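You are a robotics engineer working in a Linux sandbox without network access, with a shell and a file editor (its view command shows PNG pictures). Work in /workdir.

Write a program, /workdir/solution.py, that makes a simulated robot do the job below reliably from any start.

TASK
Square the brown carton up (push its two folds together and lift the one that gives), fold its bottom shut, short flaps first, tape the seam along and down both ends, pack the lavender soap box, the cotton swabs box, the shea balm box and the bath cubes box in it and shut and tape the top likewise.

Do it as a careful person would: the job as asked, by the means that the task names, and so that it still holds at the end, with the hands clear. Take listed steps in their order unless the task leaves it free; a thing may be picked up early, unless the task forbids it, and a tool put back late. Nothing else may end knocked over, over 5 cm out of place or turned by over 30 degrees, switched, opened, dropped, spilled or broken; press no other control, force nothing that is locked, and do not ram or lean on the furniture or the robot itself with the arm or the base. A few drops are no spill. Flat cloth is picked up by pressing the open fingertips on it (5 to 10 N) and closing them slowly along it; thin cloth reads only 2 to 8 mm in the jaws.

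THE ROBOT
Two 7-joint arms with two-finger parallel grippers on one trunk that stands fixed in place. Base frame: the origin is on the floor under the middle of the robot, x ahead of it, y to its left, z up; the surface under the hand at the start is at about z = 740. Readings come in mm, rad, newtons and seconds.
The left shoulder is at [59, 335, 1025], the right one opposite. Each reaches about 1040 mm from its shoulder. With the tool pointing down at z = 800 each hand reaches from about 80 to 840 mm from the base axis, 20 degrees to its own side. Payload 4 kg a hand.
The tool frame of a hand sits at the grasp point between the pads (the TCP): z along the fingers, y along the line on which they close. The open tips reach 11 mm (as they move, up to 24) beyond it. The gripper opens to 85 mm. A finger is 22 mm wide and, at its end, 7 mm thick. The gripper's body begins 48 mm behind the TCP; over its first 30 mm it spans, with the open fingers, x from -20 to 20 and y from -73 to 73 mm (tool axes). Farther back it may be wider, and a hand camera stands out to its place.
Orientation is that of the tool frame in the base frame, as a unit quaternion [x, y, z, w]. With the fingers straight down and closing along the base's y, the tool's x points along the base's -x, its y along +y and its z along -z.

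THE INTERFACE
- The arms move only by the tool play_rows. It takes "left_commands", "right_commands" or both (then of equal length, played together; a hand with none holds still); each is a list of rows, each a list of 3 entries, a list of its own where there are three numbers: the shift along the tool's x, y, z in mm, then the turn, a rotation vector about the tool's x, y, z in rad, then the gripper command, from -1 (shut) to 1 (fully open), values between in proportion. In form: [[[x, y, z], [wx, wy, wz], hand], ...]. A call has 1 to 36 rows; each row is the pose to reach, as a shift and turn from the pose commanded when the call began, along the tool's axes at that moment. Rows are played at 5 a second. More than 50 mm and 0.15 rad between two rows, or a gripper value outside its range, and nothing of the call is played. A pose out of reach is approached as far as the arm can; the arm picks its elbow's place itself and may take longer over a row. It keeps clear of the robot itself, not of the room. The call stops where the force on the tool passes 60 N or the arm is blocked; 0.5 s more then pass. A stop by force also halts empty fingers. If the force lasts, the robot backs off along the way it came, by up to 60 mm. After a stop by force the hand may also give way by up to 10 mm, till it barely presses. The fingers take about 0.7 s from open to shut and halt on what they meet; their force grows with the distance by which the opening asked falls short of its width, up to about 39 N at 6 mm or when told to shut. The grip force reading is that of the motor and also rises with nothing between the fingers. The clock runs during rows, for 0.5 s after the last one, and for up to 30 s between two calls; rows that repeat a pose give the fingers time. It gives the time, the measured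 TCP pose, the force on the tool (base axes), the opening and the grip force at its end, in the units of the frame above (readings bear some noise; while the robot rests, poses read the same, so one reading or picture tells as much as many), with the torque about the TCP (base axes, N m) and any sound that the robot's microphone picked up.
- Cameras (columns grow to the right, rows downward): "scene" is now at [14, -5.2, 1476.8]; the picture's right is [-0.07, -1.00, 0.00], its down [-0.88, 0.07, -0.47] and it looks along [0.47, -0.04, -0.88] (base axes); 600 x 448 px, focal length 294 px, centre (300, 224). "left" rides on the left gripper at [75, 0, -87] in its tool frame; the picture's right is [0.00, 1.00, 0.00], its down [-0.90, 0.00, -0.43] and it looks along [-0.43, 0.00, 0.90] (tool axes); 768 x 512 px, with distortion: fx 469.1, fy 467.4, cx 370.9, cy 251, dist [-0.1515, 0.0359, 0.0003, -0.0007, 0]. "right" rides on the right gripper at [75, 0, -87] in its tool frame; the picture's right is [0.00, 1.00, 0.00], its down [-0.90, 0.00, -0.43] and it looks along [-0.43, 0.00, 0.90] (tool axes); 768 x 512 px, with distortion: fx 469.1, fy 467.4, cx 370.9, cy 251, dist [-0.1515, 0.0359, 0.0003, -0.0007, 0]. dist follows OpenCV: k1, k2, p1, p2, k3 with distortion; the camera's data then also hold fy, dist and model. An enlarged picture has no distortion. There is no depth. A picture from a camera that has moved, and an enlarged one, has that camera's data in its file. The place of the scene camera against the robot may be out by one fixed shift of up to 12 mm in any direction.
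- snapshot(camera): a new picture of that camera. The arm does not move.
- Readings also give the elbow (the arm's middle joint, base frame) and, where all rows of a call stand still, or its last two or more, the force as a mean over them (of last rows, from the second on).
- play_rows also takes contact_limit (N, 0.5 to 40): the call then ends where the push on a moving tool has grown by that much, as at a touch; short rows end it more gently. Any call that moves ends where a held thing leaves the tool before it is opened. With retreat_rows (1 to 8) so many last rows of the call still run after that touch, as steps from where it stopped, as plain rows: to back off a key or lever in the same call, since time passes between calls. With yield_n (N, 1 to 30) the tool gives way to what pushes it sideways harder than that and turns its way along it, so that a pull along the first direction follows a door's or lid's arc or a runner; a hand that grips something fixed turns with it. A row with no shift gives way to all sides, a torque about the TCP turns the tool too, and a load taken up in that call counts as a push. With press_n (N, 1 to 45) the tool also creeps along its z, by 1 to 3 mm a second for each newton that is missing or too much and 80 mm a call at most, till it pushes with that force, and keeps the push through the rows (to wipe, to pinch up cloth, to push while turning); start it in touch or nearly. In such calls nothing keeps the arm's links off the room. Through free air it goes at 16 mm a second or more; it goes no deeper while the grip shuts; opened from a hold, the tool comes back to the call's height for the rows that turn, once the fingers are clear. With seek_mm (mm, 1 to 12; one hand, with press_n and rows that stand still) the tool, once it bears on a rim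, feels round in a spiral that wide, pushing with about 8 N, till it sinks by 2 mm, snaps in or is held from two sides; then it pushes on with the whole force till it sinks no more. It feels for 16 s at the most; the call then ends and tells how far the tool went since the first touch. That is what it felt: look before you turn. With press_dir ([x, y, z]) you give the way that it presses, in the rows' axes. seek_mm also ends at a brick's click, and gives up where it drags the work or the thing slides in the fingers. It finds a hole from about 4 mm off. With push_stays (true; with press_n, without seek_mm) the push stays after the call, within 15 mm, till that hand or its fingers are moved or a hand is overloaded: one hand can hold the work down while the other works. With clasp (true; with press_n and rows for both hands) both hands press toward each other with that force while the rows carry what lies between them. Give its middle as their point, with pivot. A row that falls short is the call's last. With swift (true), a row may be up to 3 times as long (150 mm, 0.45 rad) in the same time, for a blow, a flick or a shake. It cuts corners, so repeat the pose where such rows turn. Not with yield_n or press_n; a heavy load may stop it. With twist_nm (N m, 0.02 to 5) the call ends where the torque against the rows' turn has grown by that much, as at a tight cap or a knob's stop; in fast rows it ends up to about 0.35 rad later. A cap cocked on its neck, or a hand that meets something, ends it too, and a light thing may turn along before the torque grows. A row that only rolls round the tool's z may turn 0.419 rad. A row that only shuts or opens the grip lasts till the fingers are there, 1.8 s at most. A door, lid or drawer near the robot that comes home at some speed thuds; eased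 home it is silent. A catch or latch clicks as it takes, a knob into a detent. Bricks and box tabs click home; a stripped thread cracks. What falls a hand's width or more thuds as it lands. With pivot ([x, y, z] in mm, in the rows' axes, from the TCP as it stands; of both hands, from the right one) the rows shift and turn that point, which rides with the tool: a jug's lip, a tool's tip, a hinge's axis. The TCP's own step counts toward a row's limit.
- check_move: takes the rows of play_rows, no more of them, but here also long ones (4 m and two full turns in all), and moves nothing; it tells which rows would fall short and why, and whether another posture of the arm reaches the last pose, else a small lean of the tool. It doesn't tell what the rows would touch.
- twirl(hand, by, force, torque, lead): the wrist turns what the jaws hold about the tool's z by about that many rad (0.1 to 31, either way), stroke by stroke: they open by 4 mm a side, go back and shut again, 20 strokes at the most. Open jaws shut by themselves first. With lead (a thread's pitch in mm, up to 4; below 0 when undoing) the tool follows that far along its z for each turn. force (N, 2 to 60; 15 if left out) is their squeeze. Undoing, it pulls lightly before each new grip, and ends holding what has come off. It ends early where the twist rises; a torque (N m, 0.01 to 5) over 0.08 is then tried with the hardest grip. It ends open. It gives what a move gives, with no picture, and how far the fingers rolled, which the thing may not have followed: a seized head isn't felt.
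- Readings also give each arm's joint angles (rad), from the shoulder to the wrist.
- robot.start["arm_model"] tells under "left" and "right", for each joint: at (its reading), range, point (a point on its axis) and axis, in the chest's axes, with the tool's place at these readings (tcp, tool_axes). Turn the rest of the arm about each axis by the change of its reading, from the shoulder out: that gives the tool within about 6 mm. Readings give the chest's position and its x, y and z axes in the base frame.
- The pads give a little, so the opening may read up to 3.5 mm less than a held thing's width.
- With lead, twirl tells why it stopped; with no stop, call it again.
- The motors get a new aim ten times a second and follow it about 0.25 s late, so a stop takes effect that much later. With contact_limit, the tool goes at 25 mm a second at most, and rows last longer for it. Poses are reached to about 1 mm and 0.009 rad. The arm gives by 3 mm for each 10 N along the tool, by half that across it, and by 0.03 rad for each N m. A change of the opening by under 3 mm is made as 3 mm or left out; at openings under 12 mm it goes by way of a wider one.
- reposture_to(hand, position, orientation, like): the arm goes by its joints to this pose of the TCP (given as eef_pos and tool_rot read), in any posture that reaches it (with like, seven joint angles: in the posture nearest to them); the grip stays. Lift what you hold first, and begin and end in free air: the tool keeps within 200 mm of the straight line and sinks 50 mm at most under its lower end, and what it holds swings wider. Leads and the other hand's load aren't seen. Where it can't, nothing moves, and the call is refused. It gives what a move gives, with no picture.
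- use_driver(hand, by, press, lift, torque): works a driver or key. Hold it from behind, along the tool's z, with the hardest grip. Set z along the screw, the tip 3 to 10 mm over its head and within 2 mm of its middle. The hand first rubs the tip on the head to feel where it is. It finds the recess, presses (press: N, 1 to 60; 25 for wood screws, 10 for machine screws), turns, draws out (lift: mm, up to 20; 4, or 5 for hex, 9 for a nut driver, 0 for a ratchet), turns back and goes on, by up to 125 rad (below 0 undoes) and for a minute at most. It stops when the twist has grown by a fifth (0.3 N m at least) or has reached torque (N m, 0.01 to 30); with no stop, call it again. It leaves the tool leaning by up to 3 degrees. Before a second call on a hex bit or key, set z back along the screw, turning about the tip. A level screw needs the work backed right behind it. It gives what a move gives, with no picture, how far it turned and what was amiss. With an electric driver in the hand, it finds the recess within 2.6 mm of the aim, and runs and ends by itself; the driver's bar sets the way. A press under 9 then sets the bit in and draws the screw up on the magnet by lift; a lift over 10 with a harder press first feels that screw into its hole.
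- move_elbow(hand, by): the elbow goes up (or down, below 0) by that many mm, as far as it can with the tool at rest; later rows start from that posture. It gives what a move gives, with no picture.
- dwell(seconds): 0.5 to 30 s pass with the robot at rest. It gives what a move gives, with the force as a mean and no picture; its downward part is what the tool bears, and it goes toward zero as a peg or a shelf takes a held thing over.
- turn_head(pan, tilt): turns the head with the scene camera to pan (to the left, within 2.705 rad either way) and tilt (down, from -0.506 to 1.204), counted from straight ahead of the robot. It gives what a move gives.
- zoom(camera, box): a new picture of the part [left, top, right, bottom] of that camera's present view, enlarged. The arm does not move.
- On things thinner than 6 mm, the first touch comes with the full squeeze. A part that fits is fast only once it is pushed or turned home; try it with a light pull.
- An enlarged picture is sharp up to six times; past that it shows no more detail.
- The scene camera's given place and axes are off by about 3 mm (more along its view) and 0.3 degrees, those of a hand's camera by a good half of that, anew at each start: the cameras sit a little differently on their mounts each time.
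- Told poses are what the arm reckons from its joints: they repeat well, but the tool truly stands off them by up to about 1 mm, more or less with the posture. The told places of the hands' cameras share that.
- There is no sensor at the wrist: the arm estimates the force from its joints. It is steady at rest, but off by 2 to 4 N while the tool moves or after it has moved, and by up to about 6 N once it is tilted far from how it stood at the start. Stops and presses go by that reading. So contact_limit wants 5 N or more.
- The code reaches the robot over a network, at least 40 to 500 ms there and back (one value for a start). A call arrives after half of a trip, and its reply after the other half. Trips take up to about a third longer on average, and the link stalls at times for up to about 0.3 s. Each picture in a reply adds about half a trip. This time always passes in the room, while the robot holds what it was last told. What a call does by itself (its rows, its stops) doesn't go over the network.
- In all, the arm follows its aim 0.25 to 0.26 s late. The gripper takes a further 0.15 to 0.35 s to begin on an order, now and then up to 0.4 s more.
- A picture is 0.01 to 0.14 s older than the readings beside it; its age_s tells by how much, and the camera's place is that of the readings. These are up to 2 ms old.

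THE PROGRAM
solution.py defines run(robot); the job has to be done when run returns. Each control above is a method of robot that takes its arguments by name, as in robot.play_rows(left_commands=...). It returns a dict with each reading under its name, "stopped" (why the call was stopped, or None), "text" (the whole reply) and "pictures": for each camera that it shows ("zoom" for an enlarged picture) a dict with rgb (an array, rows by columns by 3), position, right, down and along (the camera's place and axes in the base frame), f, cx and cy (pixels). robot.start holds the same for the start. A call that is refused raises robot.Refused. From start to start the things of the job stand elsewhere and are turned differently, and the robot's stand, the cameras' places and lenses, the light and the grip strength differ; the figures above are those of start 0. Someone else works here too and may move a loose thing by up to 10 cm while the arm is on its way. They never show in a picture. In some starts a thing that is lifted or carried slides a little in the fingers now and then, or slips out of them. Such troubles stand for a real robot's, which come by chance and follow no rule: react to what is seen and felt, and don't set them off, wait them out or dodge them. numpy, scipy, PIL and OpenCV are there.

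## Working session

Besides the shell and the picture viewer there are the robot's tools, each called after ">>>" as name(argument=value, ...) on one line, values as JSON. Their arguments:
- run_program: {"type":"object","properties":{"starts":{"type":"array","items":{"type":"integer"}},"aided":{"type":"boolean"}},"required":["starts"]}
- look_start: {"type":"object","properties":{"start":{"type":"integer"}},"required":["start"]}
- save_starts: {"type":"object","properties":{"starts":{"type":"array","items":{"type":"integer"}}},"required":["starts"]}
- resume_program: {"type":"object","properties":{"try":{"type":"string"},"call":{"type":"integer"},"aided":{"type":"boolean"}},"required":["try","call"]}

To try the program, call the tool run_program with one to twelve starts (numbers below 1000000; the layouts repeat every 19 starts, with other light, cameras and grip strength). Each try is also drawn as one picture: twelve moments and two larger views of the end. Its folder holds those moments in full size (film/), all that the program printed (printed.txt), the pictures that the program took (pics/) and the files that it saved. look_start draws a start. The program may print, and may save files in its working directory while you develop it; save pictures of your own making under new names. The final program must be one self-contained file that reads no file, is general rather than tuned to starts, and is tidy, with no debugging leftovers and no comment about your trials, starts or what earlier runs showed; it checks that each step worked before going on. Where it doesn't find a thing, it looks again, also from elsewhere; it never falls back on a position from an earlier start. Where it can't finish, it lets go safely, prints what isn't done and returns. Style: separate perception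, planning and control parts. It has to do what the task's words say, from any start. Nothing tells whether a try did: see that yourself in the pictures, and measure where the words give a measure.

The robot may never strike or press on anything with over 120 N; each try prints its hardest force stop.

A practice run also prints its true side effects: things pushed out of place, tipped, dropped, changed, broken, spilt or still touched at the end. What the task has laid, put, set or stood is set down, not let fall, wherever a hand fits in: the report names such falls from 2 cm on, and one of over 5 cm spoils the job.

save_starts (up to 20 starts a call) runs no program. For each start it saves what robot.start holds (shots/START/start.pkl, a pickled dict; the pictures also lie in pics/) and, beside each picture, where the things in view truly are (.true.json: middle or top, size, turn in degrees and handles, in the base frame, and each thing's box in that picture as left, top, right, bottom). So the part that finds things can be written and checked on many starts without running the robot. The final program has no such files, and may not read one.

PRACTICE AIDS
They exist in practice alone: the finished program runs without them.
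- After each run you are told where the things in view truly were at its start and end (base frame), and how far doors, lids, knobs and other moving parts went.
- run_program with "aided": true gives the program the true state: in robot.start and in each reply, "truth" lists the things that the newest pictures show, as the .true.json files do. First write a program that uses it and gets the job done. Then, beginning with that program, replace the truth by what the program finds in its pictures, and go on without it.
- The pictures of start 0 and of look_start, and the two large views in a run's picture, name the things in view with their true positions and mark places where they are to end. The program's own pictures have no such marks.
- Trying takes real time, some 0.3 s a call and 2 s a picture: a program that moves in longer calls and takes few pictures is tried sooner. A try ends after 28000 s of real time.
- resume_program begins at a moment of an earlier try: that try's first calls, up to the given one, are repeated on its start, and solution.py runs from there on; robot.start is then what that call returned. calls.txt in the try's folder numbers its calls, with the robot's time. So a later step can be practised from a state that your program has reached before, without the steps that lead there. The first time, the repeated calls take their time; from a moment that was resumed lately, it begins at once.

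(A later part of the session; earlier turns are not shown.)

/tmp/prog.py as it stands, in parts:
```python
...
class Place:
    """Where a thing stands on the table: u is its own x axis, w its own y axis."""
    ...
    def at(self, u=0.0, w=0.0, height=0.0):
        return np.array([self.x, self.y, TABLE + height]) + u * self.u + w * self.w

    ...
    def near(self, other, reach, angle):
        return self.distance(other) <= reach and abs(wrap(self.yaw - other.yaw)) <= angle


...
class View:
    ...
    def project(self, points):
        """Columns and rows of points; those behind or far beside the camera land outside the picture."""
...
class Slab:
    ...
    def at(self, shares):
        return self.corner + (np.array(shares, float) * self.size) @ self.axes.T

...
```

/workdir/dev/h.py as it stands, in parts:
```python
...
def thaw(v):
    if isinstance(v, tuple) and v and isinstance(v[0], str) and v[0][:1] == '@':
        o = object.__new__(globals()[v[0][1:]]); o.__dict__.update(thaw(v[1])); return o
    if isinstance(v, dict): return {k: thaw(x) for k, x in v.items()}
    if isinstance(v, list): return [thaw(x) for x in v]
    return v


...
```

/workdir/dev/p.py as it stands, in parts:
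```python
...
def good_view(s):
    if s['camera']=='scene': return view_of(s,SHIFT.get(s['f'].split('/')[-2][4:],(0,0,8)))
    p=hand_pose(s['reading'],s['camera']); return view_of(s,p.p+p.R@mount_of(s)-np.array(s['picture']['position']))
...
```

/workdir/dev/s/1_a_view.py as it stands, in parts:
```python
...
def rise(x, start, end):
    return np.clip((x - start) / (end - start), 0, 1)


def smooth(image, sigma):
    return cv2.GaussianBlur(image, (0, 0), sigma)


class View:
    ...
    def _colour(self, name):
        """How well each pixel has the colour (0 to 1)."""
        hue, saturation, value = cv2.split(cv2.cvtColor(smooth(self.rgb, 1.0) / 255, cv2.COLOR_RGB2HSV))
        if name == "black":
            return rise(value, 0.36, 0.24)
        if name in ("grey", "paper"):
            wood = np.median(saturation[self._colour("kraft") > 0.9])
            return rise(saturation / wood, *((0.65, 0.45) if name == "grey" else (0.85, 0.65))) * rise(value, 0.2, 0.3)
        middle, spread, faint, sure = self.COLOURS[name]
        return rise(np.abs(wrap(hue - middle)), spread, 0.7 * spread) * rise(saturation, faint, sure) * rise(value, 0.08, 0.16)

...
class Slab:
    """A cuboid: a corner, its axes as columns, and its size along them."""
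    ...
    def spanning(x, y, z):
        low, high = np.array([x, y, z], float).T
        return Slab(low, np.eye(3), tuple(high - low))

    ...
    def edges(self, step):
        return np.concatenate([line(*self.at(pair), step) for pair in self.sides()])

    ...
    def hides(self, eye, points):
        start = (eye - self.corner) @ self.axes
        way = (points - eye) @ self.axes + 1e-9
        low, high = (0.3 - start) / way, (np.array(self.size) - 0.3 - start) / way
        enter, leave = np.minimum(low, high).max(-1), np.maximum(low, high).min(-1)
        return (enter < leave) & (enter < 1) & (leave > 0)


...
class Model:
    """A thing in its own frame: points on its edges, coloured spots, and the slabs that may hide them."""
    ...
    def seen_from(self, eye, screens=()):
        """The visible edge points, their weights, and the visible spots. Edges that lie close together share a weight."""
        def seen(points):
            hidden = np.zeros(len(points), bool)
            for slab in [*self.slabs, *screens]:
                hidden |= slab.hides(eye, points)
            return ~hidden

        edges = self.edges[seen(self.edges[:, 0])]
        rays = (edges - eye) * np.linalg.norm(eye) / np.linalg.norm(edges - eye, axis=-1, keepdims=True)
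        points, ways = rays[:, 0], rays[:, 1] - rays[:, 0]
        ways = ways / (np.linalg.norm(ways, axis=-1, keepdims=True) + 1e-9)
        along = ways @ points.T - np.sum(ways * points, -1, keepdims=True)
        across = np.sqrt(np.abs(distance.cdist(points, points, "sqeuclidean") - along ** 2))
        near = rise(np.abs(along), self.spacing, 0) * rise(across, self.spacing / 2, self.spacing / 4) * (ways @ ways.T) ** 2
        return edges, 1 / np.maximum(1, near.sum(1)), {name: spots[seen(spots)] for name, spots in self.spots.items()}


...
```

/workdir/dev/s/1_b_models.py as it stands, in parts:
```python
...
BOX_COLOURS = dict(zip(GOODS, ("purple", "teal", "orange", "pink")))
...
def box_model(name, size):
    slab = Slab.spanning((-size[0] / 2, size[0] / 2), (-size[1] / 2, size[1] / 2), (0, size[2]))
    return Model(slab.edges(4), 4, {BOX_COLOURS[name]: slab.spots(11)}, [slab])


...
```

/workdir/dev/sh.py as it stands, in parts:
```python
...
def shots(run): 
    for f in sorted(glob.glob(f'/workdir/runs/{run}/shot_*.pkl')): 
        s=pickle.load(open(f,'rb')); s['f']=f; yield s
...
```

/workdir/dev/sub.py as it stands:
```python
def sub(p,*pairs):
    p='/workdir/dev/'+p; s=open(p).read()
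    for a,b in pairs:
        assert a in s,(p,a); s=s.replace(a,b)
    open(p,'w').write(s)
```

```bash
cd /workdir; cat dev/s/3_control.py; cat dev/table_truth.py; cat dev/p.py; cat dev/m9.py
```

```text
# ======================================================================================
# Control
# ======================================================================================

class Arms:
    """Moves the hands through poses in the base frame and keeps track of what they were last told."""

    ROWS_PER_CALL = 36

    def __init__(self, robot, models):
        self.robot, self.models, self.reading = robot, models, robot.start
        self.told = {hand: self.measured(hand) for hand in HANDS}
        self.held = {}      # the width of what each hand holds
        self.sounds = []

    def measured(self, hand):
        turn = Rotation.from_quat(self.reading[hand + "_tool_rot"]).as_matrix()
        return Pose(np.array(self.reading[hand + "_eef_pos"], float), turn, self.opening(hand))

    def opening(self, hand):
        return float(self.reading[hand + "_opening"])

    def joints(self, hand):
        return np.array(self.reading[hand + "_joint angles"], float)

    def force(self, hand):
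        return np.array(self.reading[hand + "_ft_force"], float)

    def torque(self, hand):
        return np.array(self.reading[hand + "_torque"], float)

    def give(self, hand):
        """How far a load has pushed the hand off the pose it was told."""
        return self.measured(hand).p - self.told[hand].p

    def heard(self, sound):
        return any(sound in line for line in self.sounds)

    def _check_loads(self):
        for hand, width in list(self.held.items()):
            squeezed = self.opening(hand) > self.told[hand].gap + 0.8 and self.reading[hand + "_gripper_force"] > 3
            if not squeezed or abs(self.opening(hand) - width) > 5:
                del self.held[hand]
                raise Trouble(f"the {hand} hand has lost its hold")

    def _note(self, reading):
        self.reading = reading
        self.sounds += [line for line in reading["text"].splitlines() if line.startswith("heard")]

    def _adopt(self, hand):
        self.told[hand] = self.measured(hand).opened(self.told[hand].gap)

    def _rows(self, legs, step, turn):
        """Poses for each hand, row by row, through its waypoints; the hands pass their waypoints together."""
        now = {hand: self.told[hand] for hand in legs}
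        rows = []
        for i in range(max(map(len, legs.values()))):
            goal = {hand: poses[min(i, len(poses) - 1)] for hand, poses in legs.items()}
            count = max(max(np.linalg.norm(goal[hand].p - now[hand].p) / step,
                            np.linalg.norm(now[hand].turn_to(goal[hand])) / turn) for hand in legs)
            count = max(1, int(np.ceil(count - 1e-6)))
            rows += [{hand: now[hand].toward(goal[hand], k / count) for hand in legs} for k in range(1, count + 1)]
            now = goal
        return rows

    def _play(self, rows, options):
        """One call. Returns the number of rows that were done, and why it stopped, if it did."""
        commands = {}
        for hand in rows[0]:
            start = self.told[hand]
            commands[hand + "_commands"] = [
                [(start.R.T @ (row[hand].p - start.p)).tolist(), start.turn_to(row[hand]).tolist(),
                 float(np.clip(2 * row[hand].gap / FULL_GAP - 1, -1, 1))] for row in rows]
        try:
            self._note(self.robot.play_rows(**commands, **options))
        except self.robot.Refused as refusal:
            raise Trouble(f"a move was refused: {refusal}") from refusal
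        stop = self.reading["stopped"]
        if not stop:
            self.told.update(rows[-1])
            short = [line for line in self.reading["text"].splitlines() if "out of reach" in line]
            for hand in rows[0]:
                if any(line.startswith(hand) for line in short):
                    self._adopt(hand)
            return len(rows), short[0] if short else None
        number = re.search(r"row (\d+)", stop)
        done = min(int(number.group(1)), len(rows)) if number else len(rows)
        self.told.update(rows[done - 1])
        for hand in HANDS:
            self._adopt(hand)
        return done, stop

    def reposture(self, hand, pose, q=None):
        """Go by the joints to a nearby pose in free air, in this posture or the usual one."""
        q = self.models[hand].usual(pose) if q is None else q
        try:
            self._note(self.robot.reposture_to(hand=hand, position=pose.p.tolist(), like=q.tolist(),
                                               orientation=Rotation.from_matrix(pose.R).as_quat().tolist()))
        except self.robot.Refused:
            return
        self.told[hand] = pose.opened(self.told[hand].gap)

    def unwind(self, hand):
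        """Bring an arm whose hand is far from everything into its usual posture, if it is not."""
        model, q = self.models[hand], self.joints(hand)
        if q[1] < 0.05 or q[5] < 0.1 or abs(q[4]) > 2 or model.swivel(model.forward(q)[2]) < 3:
            self.reposture(hand, self.told[hand])

    def _set_elbow(self, hand, q):
        """Swing the elbow to its place in this posture, with the tool at rest."""
        model = self.models[hand]
        now = model.forward(self.joints(hand))[2]
        if model.swivel(now) < 2:
            return self.reposture(hand, self.told[hand], q)
        try:
            self._note(self.robot.move_elbow(hand=hand, by=float(model.forward(q)[2][3, 2] - now[3, 2])))
        except self.robot.Refused:
            pass

    def ready_elbow(self, hand, poses, enough=0.05, avoid=()):
        """Set the elbow so that the arm can follow the poses. Returns how many of them it then can."""
        model, q = self.models[hand], self.joints(hand)
        margins = model.margins_along(q, poses, avoid)
        if margins.min() >= enough:
            return len(poses)

        def merit(margins, swivel):
            return np.minimum.accumulate(np.minimum(margins, 0.35)).mean() + min(margins.min(), 0.35) - abs(swivel - 40) / 900

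        best = (merit(margins, 40), margins, None)
        for swivel, posture in model.swung(q, self.told[hand]):
            margins = model.margins_along(posture, poses, avoid)
            if merit(margins, swivel) > best[0] + 0.01:
                best = (merit(margins, swivel), margins, posture)
        _, margins, posture = best
        if posture is not None:
            self._set_elbow(hand, posture)
        tight = np.flatnonzero(margins < min(0.04, margins[0] - 0.01))
        return max(2, tight[0] - 2) if len(tight) else len(poses)

    def prepare(self, left=None, right=None, avoid=()):
        """Set the elbows for a whole manoeuvre while the hands are still free."""
        for hand, poses in zip(HANDS, (left, right)):
            if poses is not None:
                self.ready_elbow(hand, [row[hand] for row in self._rows({hand: list(poses)}, 60, 0.2)], 0.25, avoid)

    def move(self, left=None, right=None, step=45.0, turn=0.13, rest=0, **options):
        """Play waypoints (or one pose) for one hand or both. Returns whether a touch ended it early."""
        legs = {hand: [poses] if isinstance(poses, Pose) else list(poses)
                for hand, poses in zip(HANDS, (left, right)) if poses is not None}
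        rows = self._rows(legs, step, turn)
        rows += rows[-1:] * rest
        for _ in range(len(rows) + 4):
            if not rows:
                break
            before = dict(self.told)
            count = min(self.ready_elbow(hand, [row[hand] for row in rows[:self.ROWS_PER_CALL]]) for hand in rows[0])
            done, stop = self._play(rows[:count], options)
            self._check_loads()
            if not stop:
                rows = rows[done:]
            elif "left the tool" in stop:
                # Fingers that come free of a load read like a loss, so go on.
                rest_of = [{**before, **row} for row in rows[done - 1:]]
                rows = self._rows({hand: [row[hand] for row in rest_of] for hand in HANDS}, step, turn)
            elif "contact_limit" in options and "out of reach" not in stop:
                return True
            else:
                raise Trouble(stop)
        return False

    def grip(self, hand, gap):
        self.move(**{hand: self.told[hand].opened(gap)}, rest=4)

    def take(self, hand, gap, width):
        self.grip(hand, gap)
        self.held[hand] = width
        self._check_loads()

    def release(self, hand, gap):
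        del self.held[hand]
        self.grip(hand, gap)

    def lift(self, left=None, right=None, step=30.0):
        """Shift the hands by these vectors."""
        shifts = {hand: shift for hand, shift in zip(HANDS, (left, right)) if shift is not None}
        self.move(**{hand: self.told[hand].moved(shift) for hand, shift in shifts.items()}, step=step)

    def _roll_path(self, hand, goal):
        """Waypoints to the goal that roll the way round for which the wrist has the room."""
        start = self.told[hand]
        upright = [spin_between(pose.R[:, 2], -Z) @ pose.R for pose in (start, goal)]
        roll = np.degrees(np.arctan2(np.cross(upright[0][:, 0], upright[1][:, 0])[2], upright[0][:, 0] @ upright[1][:, 0]))
        model, best = self.models[hand], None
        for angle in (roll, roll - 360 * np.sign(roll)):
            path = []
            for share in np.linspace(0, 1, 9)[1:]:
                along = unit((1 - share) * start.R[:, 2] + share * goal.R[:, 2])
                R = spin_between(-Z, along) @ spin(Z, share * angle) @ upright[0]
                path.append(Pose(start.p + share * (goal.p - start.p), R, goal.gap))
            q, beyond = self.joints(hand), 0.0
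            for pose in path:
                q = model.follow(q, pose, limited=False)[0]
                beyond = max(beyond, abs(q[6]) - 2.6)
            cost = beyond + abs(angle) / 720
            if best is None or cost < best[0]:
                best = (cost, path)
        return best[1]

    def carry(self, hand, goal):
        """Go to a pose in free air with a long load, by the way that leaves the joints the most room."""
        start, model = self.told[hand], self.models[hand]
        best = (-np.inf, None)
        for share, turned, inward in itertools.product((0.25, 0.5), (0.25, 0.5, 0.75), (0, 60, 120)):
            via = start.toward(goal, turned)
            p = start.p + share * (goal.p - start.p)
            via = replace(via, p=p + inward * unit((model.shoulder - p) * [1, 1, 0])).level(max(start.p[2], goal.p[2]) - 30)
            rows = [row[hand] for row in self._rows({hand: [via, goal]}, 80, 0.25)]
            merit = min(model.margins_along(self.joints(hand), rows).min(), 0.25) - inward / 3000
            best = max(best, (merit, via), key=lambda option: option[0])
        self.move(**{hand: [best[1], goal]}, step=30, turn=0.1)

    def swing(self, left=None, right=None):
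        """Go straight to poses in free air, however far the hands have to roll."""
        self.move(**{hand: self._roll_path(hand, goal) for hand, goal in zip(HANDS, (left, right)) if goal is not None},
                  turn=0.145)


class TruthTable:
    def __init__(s,edge,leaf,polys):
        s.edge=edge; s.leaf=leaf
        m=np.ones((400,700),np.uint8)
        for P in polys: cv2.fillPoly(m,[np.int32(np.round(np.c_[(P[:,1]+900)/2,(P[:,0]-100)/2]))],0)
        s.d=ndimage.distance_transform_edt(m)*2-ndimage.distance_transform_edt(1-m)*2
    def clearance(s,P): return ndimage.map_coordinates(s.d,[(P[...,0]-100)/2,(P[...,1]+900)/2],order=1,mode='nearest')
    def inside(s,P): return P[...,0]-s.edge
    def leaflet_distance(s,P):
        c,u=s.leaf; w=np.cross(Z,u); e=unit(0.5*w+Z); n=np.cross(u,e); d=P-c
        return np.sqrt(np.maximum(0,np.abs(d@u)-210)**2+np.maximum(0,d@e-297)**2+(d@n)**2)
def _rect(p,u0,u1,w0,w1): return np.array([p.at(a,b)[:2] for a,b in ((u0,w0),(u1,w0),(u1,w1),(u0,w1))])
def truth_table(L):
    c,u=L['leaf']; lp=Place(c[0],c[1],np.degrees(np.arctan2(u[1],u[0]))); g=Place(*L['gun']); t=Place(*L['tray'][0][:2],L['tray'][1])
    circ=np.array([g.at(38+54*np.cos(a),10.5+54*np.sin(a))[:2] for a in np.linspace(0,6.28,20)])
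    return TruthTable(L['edge'],L['leaf'],[_rect(lp,-210,210,0,190),_rect(t,-100,100,-140,140),circ,_rect(g,-152,-15,-28,-5),_rect(g,60,155,-62,0),_rect(g,-45,-15,-5,25)])
"""offline perception helpers"""
import os,sys,pickle,glob,time
os.environ['OMP_NUM_THREADS']=os.environ['OPENBLAS_NUM_THREADS']='1'
src=''.join(open(f'/workdir/dev/s/{f}').read() for f in sorted(os.listdir('/workdir/dev/s')) if f.endswith('.py'))
open('/tmp/prog.py','w').write(src); exec(compile(src,'/tmp/prog.py','exec'))
_h=open('/workdir/dev/h.py').read(); exec(_h[_h.index('def true_carton'):_h.index('class TruthSight')]); exec(_h[_h.index('KINDS = '):_h.index('def run(')])
sys.path.insert(0,'/workdir/dev'); from sh import shots,montage
cv2.setNumThreads(1); np.set_printoptions(precision=1,suppress=True,linewidth=200)
LAY=pickle.load(open('/workdir/dev/layouts.pkl','rb')); START=pickle.load(open('/workdir/shots/0/start.pkl','rb'))
def V(p): return np.array([p.x,p.y,p.yaw])
def draw(view,model,origin,frame,k=1,col=(0,255,0),im=None):
    if im is None: im=cv2.resize(np.uint8(view.rgb),None,fx=k,fy=k,interpolation=cv2.INTER_CUBIC)
    m=model.seen_from(frame.T@(view.position-origin))
    for p in (view.project(m[0][:,0]@frame.T+origin)+.5)*k-.5: cv2.circle(im,tuple(np.int32(np.round(p*8))),8,col,-1,cv2.LINE_AA,3)
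    for n,s in m[2].items():
        for p in (view.project(s@frame.T+origin)+.5)*k-.5: cv2.circle(im,tuple(np.int32(np.round(p*8))),10,(0,0,255),-1,cv2.LINE_AA,3)
    return im

MOD={h:ArmModel(START,h) for h in HANDS}
def hand_pose(r,h): return Pose(np.array(r[h+'_eef_pos'],float),Rotation.from_quat(r[h+'_tool_rot']).as_matrix(),float(r[h+'_opening']))
def hulls_of(s): return [x for h in HANDS for x in arm_hulls(MOD[h].forward(np.array(s['reading'][h+'_joint angles']))[2],hand_pose(s['reading'],h))]
def view_of(s,shift=(0,0,0)): return View(s['picture'],shift,hulls_of(s))
def masked(v): return np.uint8(v.rgb*(0.55+0.45*v.clear[...,None])+(1-v.clear[...,None])*[0,0,90])
def rect(view,origin,frame,z,x0,x1,y0,y1,k=3,model=None,gain=1.0):
    xs,ys=np.meshgrid(np.arange(x0,x1,1/k),np.arange(y1,y0,-1/k))
    P=origin+np.dstack([xs,ys,0*xs+z])@frame.T
    im=np.uint8(np.clip(gain*cv2.remap(view.rgb,np.float32(view.project(P)),None,cv2.INTER_CUBIC),0,255))
    for x in range(x0//10*10+10,x1,10): cv2.line(im,(int((x-x0)*k),0),(int((x-x0)*k),8),(0,255,0)); x%20 or cv2.putText(im,str(x),(int((x-x0)*k)-10,20),0,0.35,(0,255,0))
    for y in range(y0//20*20+20,y1,20): cv2.line(im,(0,int((y1-y)*k)),(8,int((y1-y)*k)),(0,255,0)); cv2.putText(im,str(y),(10,int((y1-y)*k)+4),0,0.35,(0,255,0))
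    if model is not None:
        eye=frame.T@(view.position-origin); E=model.seen_from(eye)[0][:,0]; E=eye+(E-eye)*((z-eye[2])/(E[:,2:]-eye[2]))
        for p in E: cv2.circle(im,(int((p[0]-x0)*k*8),int((y1-p[1])*k*8)),8,(0,255,255),-1,cv2.LINE_AA,3)
    return im
_M={}
def mount_of(s):
    k=int(s['f'].split('start')[1].split('/')[0]); h=s['camera']
    if (k,h) not in _M:
        f=f'/workdir/shots/{k}/start.pkl'
        if os.path.exists(f): st=pickle.load(open(f,'rb')); _M[k,h]=camera_mount(st['pictures'][h],hand_pose(st,h))
        else: _M[k,h]=HAND_CAMERA
    return _M[k,h]
SHIFT={'start0': (-5.2,-5.1,16.5), 'start7': (1.9,-4.4,10.9), 'start1': (-3.6,-0.5,13.6), 'start10': (-4.5,1.5,8.0), 'start12': (3.0,-2.1,10.4), 'start16': (-2.2,-1.0,8.1), 'start17': (6.5,7,1.8), 'start18': (4.5,-1.0,5.0), 'start2': (-0.1,3.6,9.4), 'start26': (0.1,-7.4,6.5), 'start8': (1.2,-5.5,12.0)}
def good_view(s):
    if s['camera']=='scene': return view_of(s,SHIFT.get(s['f'].split('/')[-2][4:],(0,0,8)))
    p=hand_pose(s['reading'],s['camera']); return view_of(s,p.p+p.R@mount_of(s)-np.array(s['picture']['position']))
from multiprocessing import Pool
def over(pattern,fn):
    return sum(Pool(2).map(fn,[r.split('/')[-1] for r in sorted(glob.glob('/workdir/runs/'+pattern))]),[])
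def stats(name,A):
    A=np.array(A,float); np.set_printoptions(precision=2); print(name,len(A),'mean',A.mean(0),'sd',A.std(0),'\n   min',A.min(0),'max',A.max(0))
def true_hold(s):
    t=s['truth']['red tape gun']; m=hand_pose(s['reading'],'right'); c,h=m.R.T@(t['centre']-m.p),m.R.T@(t['handles'][0]-m.p)
    tilt=np.degrees(np.arctan2((c-h)[2],(c-h)[0])); R=leaning(-X,tilt,X); p=-R@c; p[1]=GUN_GRIP[1]; return GunHold(p,R),m
def shot(r,n): s=pickle.load(open(f'/workdir/runs/{r}/shot_{n:03d}.pkl','rb')); s['f']=f'/workdir/runs/{r}/x'; return s
exec(open('/workdir/dev/p.py').read())
exec(sys.argv[2] if len(sys.argv)>2 else '')
def one(r):
    out=[]; L=LAY[int(r.split('start')[1])%19]; tray=Place(*L['tray'][0][:2],L['tray'][1]); carton=None
    for s in shots(r):
        tag=s['tag'][0]
        if tag=='find_box': carton=thaw(s['tag'][2])
        if tag not in('find_box','box') and not (tag=='survey' and s['picture']['f']>400 and len([n for n in GOODS if n in s['truth']])==4): continue
        v=good_view(s)
        for name in ([s['tag'][1]] if tag!='survey' else GOODS):
            t=s['truth'].get(name); t0=time.time()
            if not t: continue
            true=Place(*t['centre'][:2],t['yaw']); screens=[x.placed(carton.at(),carton.frame) for x in carton_model(UPRIGHT).slabs] if carton else []
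            if tag=='box':
                exp=thaw(s['tag'][2]); kind='in' if exp.base>5 else 'hand'; f,b=fit_box(v,exp,105 if kind=='hand' else 35,40 if kind=='hand' else 20,screens if kind=='in' else ())
            else: kind='scene'; f,b=fit_box(v,Box(name,tray,GOODS[name],TRAY_FLOOR),160,90)
            d=true.frame.T@(f.place.at()-true.at())
            out.append((r,s['n'],kind,name[:4],d[0],d[1],wrap(f.place.yaw-true.yaw,90 if name[0]=='s' else 180),f.edges,f.colour,f.score,time.time()-t0))
    return out
R=over(sys.argv[1],one)
for tag in('scene','hand','in'): stats(tag,[x[4:] for x in R if x[2]==tag])
for x in [x for x in R if max(abs(x[4]),abs(x[5]))>4 or abs(x[6])>3 or x[8]<0.4][:24]: print(x[:4],np.array(x[4:]))
```

```bash
cd /workdir; export OMP_NUM_THREADS=1 OPENBLAS_NUM_THREADS=1; cat dev/sh.py; cat > dev/m10.py <<'E'
exec(open('/workdir/dev/p.py').read())
ims=[]
for r in ('055_start0','056_start2','056_start26','056_start16'):
    n=0
    for s in shots(r):
        if s['tag'][0]=='box' and s['tag'][1] in s['truth']:
            t=s['truth'][s['tag'][1]]; exp=thaw(s['tag'][2])
            if exp.base>5: continue
            n+=1
            if n%2: continue
            v=good_view(s); P=Place(*t['centre'][:2],t['yaw'])
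            c=np.int32(v.project(P.at(0,0,25)))
            im=np.uint8(v.rgb); im=cv2.copyMakeBorder(im,200,200,200,200,cv2.BORDER_CONSTANT)[c[1]+200-160:c[1]+200+160,c[0]+200-160:c[0]+200+160]
            ims.append(im)
ims=ims[:16]
while len(ims)%4: ims.append(0*ims[0])
cv2.imwrite('/workdir/v/a.png',np.vstack([np.hstack(ims[i:i+4]) for i in range(0,len(ims),4)])[...,::-1])
E
python3 dev/m10.py
```

```text
"""sh.py run filter out cols scale : montage of saved shots"""
import pickle,glob,sys,cv2,numpy as np
def shots(run): 
    for f in sorted(glob.glob(f'/workdir/runs/{run}/shot_*.pkl')): 
        s=pickle.load(open(f,'rb')); s['f']=f; yield s
def montage(ims,out,cols,W=400):
    H=int(W*0.7); rows=(len(ims)+cols-1)//cols; M=np.zeros((rows*H,cols*W,3),np.uint8)
    for i,(im,t) in enumerate(ims):
        k=min(W/im.shape[1],H/im.shape[0]); im=cv2.resize(np.ascontiguousarray(im),None,fx=k,fy=k,interpolation=cv2.INTER_AREA)[:H,:W]
        cv2.putText(im,t,(3,13),0,0.42,(0,0,0),3); cv2.putText(im,t,(3,13),0,0.42,(255,255,0),1)
        M[i//cols*H:i//cols*H+im.shape[0],i%cols*W:i%cols*W+im.shape[1]]=im
    cv2.imwrite(out,M[...,::-1])
if __name__=='__main__':
    run,flt,out,cols,W=sys.argv[1:6]
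    ims=[(s['picture']['rgb'][...,:3],f"{s['f'].split('/')[-2][4:]} {s['n']} {s['tag'][0]} {s['where'].split('<')[-1].split(':')[0]}") for s in shots(run) if eval(flt,dict(s=s,tag=s['tag'][0],cam=s['camera'],n=s['n'],w=s['where']))]
    print(len(ims)); montage(ims,out,int(cols),int(W))
```

View /workdir/v/a.png

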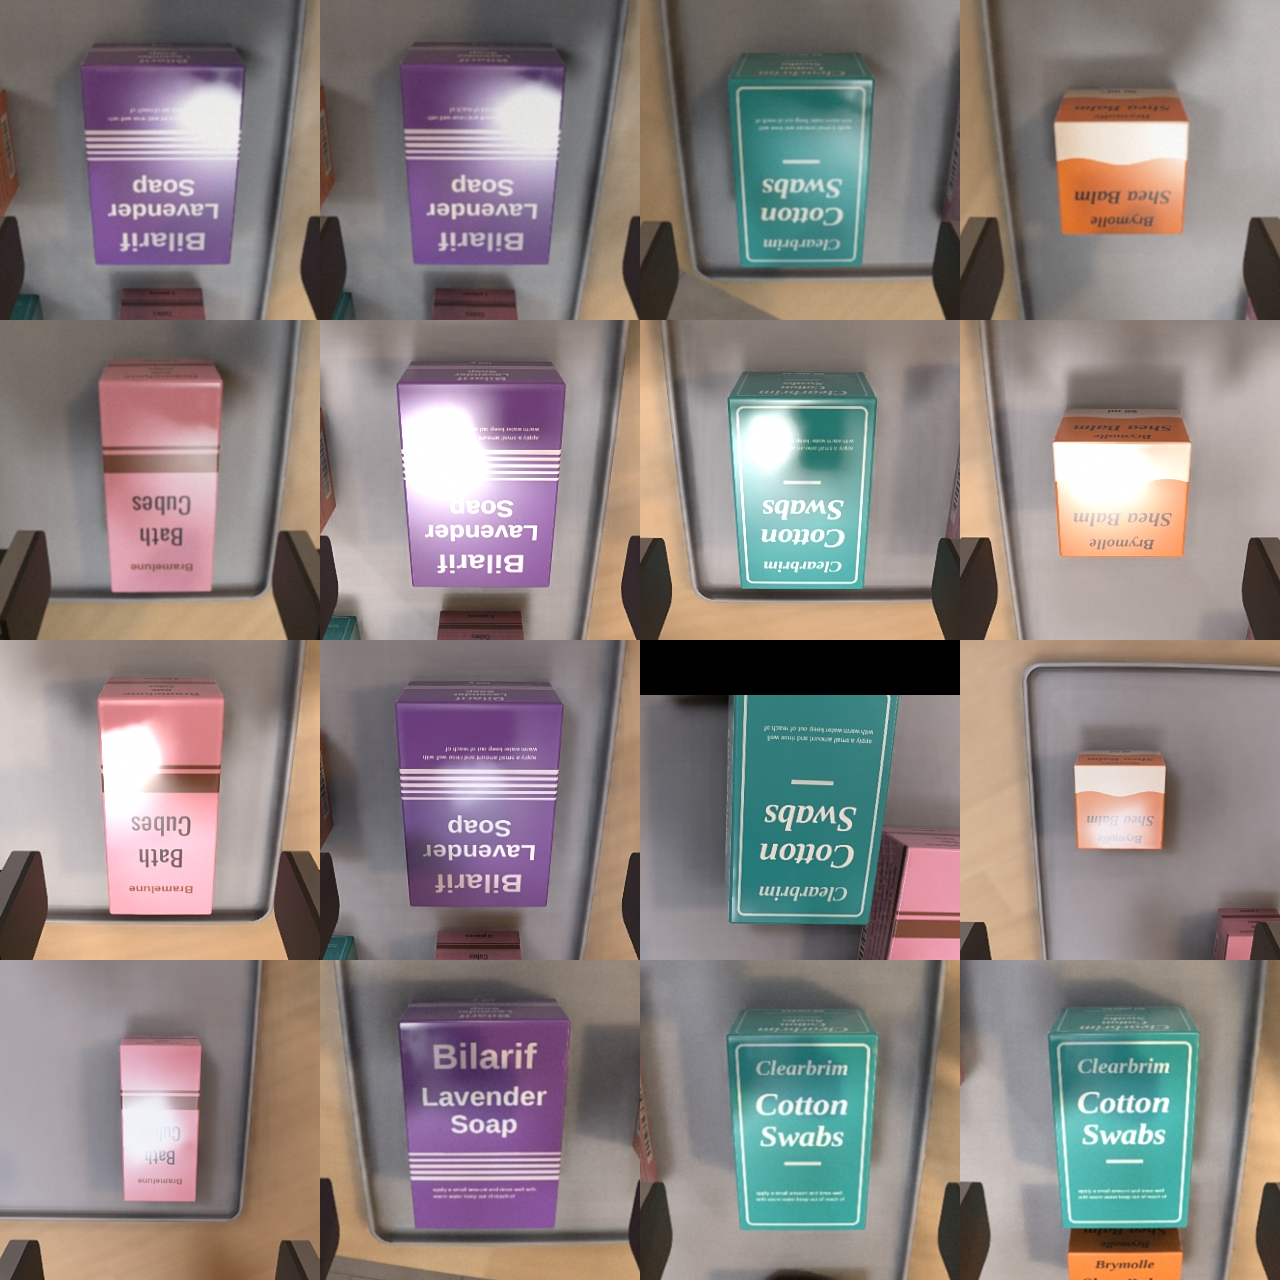

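```bash
cd /workdir; export OMP_NUM_THREADS=1 OPENBLAS_NUM_THREADS=1; cat dev/sub.py; cat > /tmp/ed.py <<'E'
exec(open('dev/sub.py').read())
sub('s/1_a_view.py',
('''        hue, saturation, value = cv2.split(cv2.cvtColor(smooth(self.rgb, 1.0) / 255, cv2.COLOR_RGB2HSV))
''','''        if name.startswith("not "):
            return 1 - self._colour(name[4:])
        hue, saturation, value = cv2.split(cv2.cvtColor(smooth(self.rgb, 1.0) / 255, cv2.COLOR_RGB2HSV))
        if name.startswith("glossy "):
            return np.maximum(self._colour(name[7:]), 0.5 * rise(value, 0.8, 0.92))
'''),
('''        def seen(points):
            hidden = np.zeros(len(points), bool)
            for slab in [*self.slabs, *screens]:
                hidden |= slab.hides(eye, points)
            return ~hidden
''','''        def seen(points, beside=False):
            hidden = np.zeros(len(points), bool)
            for slab in [*self.slabs, *screens]:
                hidden |= slab.hides(eye, eye + 3 * (points - eye) if beside and slab in self.slabs else points)
            return ~hidden
'''),
('''        return edges, 1 / np.maximum(1, near.sum(1)), {name: spots[seen(spots)] for name, spots in self.spots.items()}
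''','''        colours = {name: spots[seen(spots, name.startswith("not "))] for name, spots in self.spots.items()}
        return edges, 1 / np.maximum(1, near.sum(1)), colours
'''))
sub('s/1_b_models.py',
('''    slab = Slab.spanning((-size[0] / 2, size[0] / 2), (-size[1] / 2, size[1] / 2), (0, size[2]))
    return Model(slab.edges(4), 4, {BOX_COLOURS[name]: slab.spots(11)}, [slab])
''','''    def grown(by):
        return Slab.spanning(*[(-half - by, half + by) for half in (size[0] / 2, size[1] / 2)], (-by, size[2] + by))

    slab, colour = grown(0), "glossy " + BOX_COLOURS[name]
    rim = grown(-1.5).edges(5)[:, 0]
    spots = {colour: np.vstack([slab.spots(14), rim[rim[:, 2] > size[2] - 2] + 1.5 * Z]), "not " + colour: grown(1.5).edges(4)[:, 0]}
    return Model(slab.edges(4), 4, spots, [slab])
'''))
E
python3 /tmp/ed.py; sed -i "s/len(\[n for n in GOODS if n in s\['truth'\]\])==4)/abs(s['picture']['cx']-300)>0 and View(s['picture']).sample('black',tray.at()[None,None])[0,0,1]>0.9)/" dev/m9.py; time python3 dev/m9.py '05[56]_start*'
```

```text
def sub(p,*pairs):
    p='/workdir/dev/'+p; s=open(p).read()
    for a,b in pairs:
        assert a in s,(p,a); s=s.replace(a,b)
    open(p,'w').write(s)
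scene 86 mean [ 0.28  0.46 -0.19  0.51  0.85 95.82  1.23] sd [ 1.15  1.28  0.51  0.06  0.08 24.08  0.23] 
   min [-2.44 -2.37 -1.25  0.38  0.67 48.46  0.89] max [  3.21   4.38   0.89   0.62   0.97 134.3    1.95]
hand 87 mean [ 0.15  0.02 -0.01  0.5   0.9  95.67  0.58] sd [ 0.73  0.68  0.45  0.07  0.06 17.06  0.13] 
   min [-1.1  -1.57 -1.61  0.34  0.75 55.77  0.33] max [  2.7    3.39   0.89   0.64   0.99 122.98   1.18]
in 37 mean [ 0.09 -0.2  -0.03  0.62  0.84 95.8   0.31] sd [ 0.69  1.25  0.26  0.04  0.09 24.42  0.05] 
   min [-1.1  -6.33 -0.64  0.51  0.63 43.74  0.27] max [  2.22   1.18   0.53   0.69   0.93 119.82   0.57]
('056_start1', 7, 'scene', 'bath') [  2.09   4.38  -0.89   0.53   0.94 116.99   1.53]
('056_start10', 226, 'in', 'cott') [-0.71 -6.33  0.03  0.55  0.85 95.    0.38]
real	1m28.341s
user	2m29.548s
sys	0m6.663s
```

```bash
cd /workdir; export OMP_NUM_THREADS=1; python3 dev/sh.py '056_start[128]*' "tag=='tape'" v/a.png 4 400
```

```text
28
```

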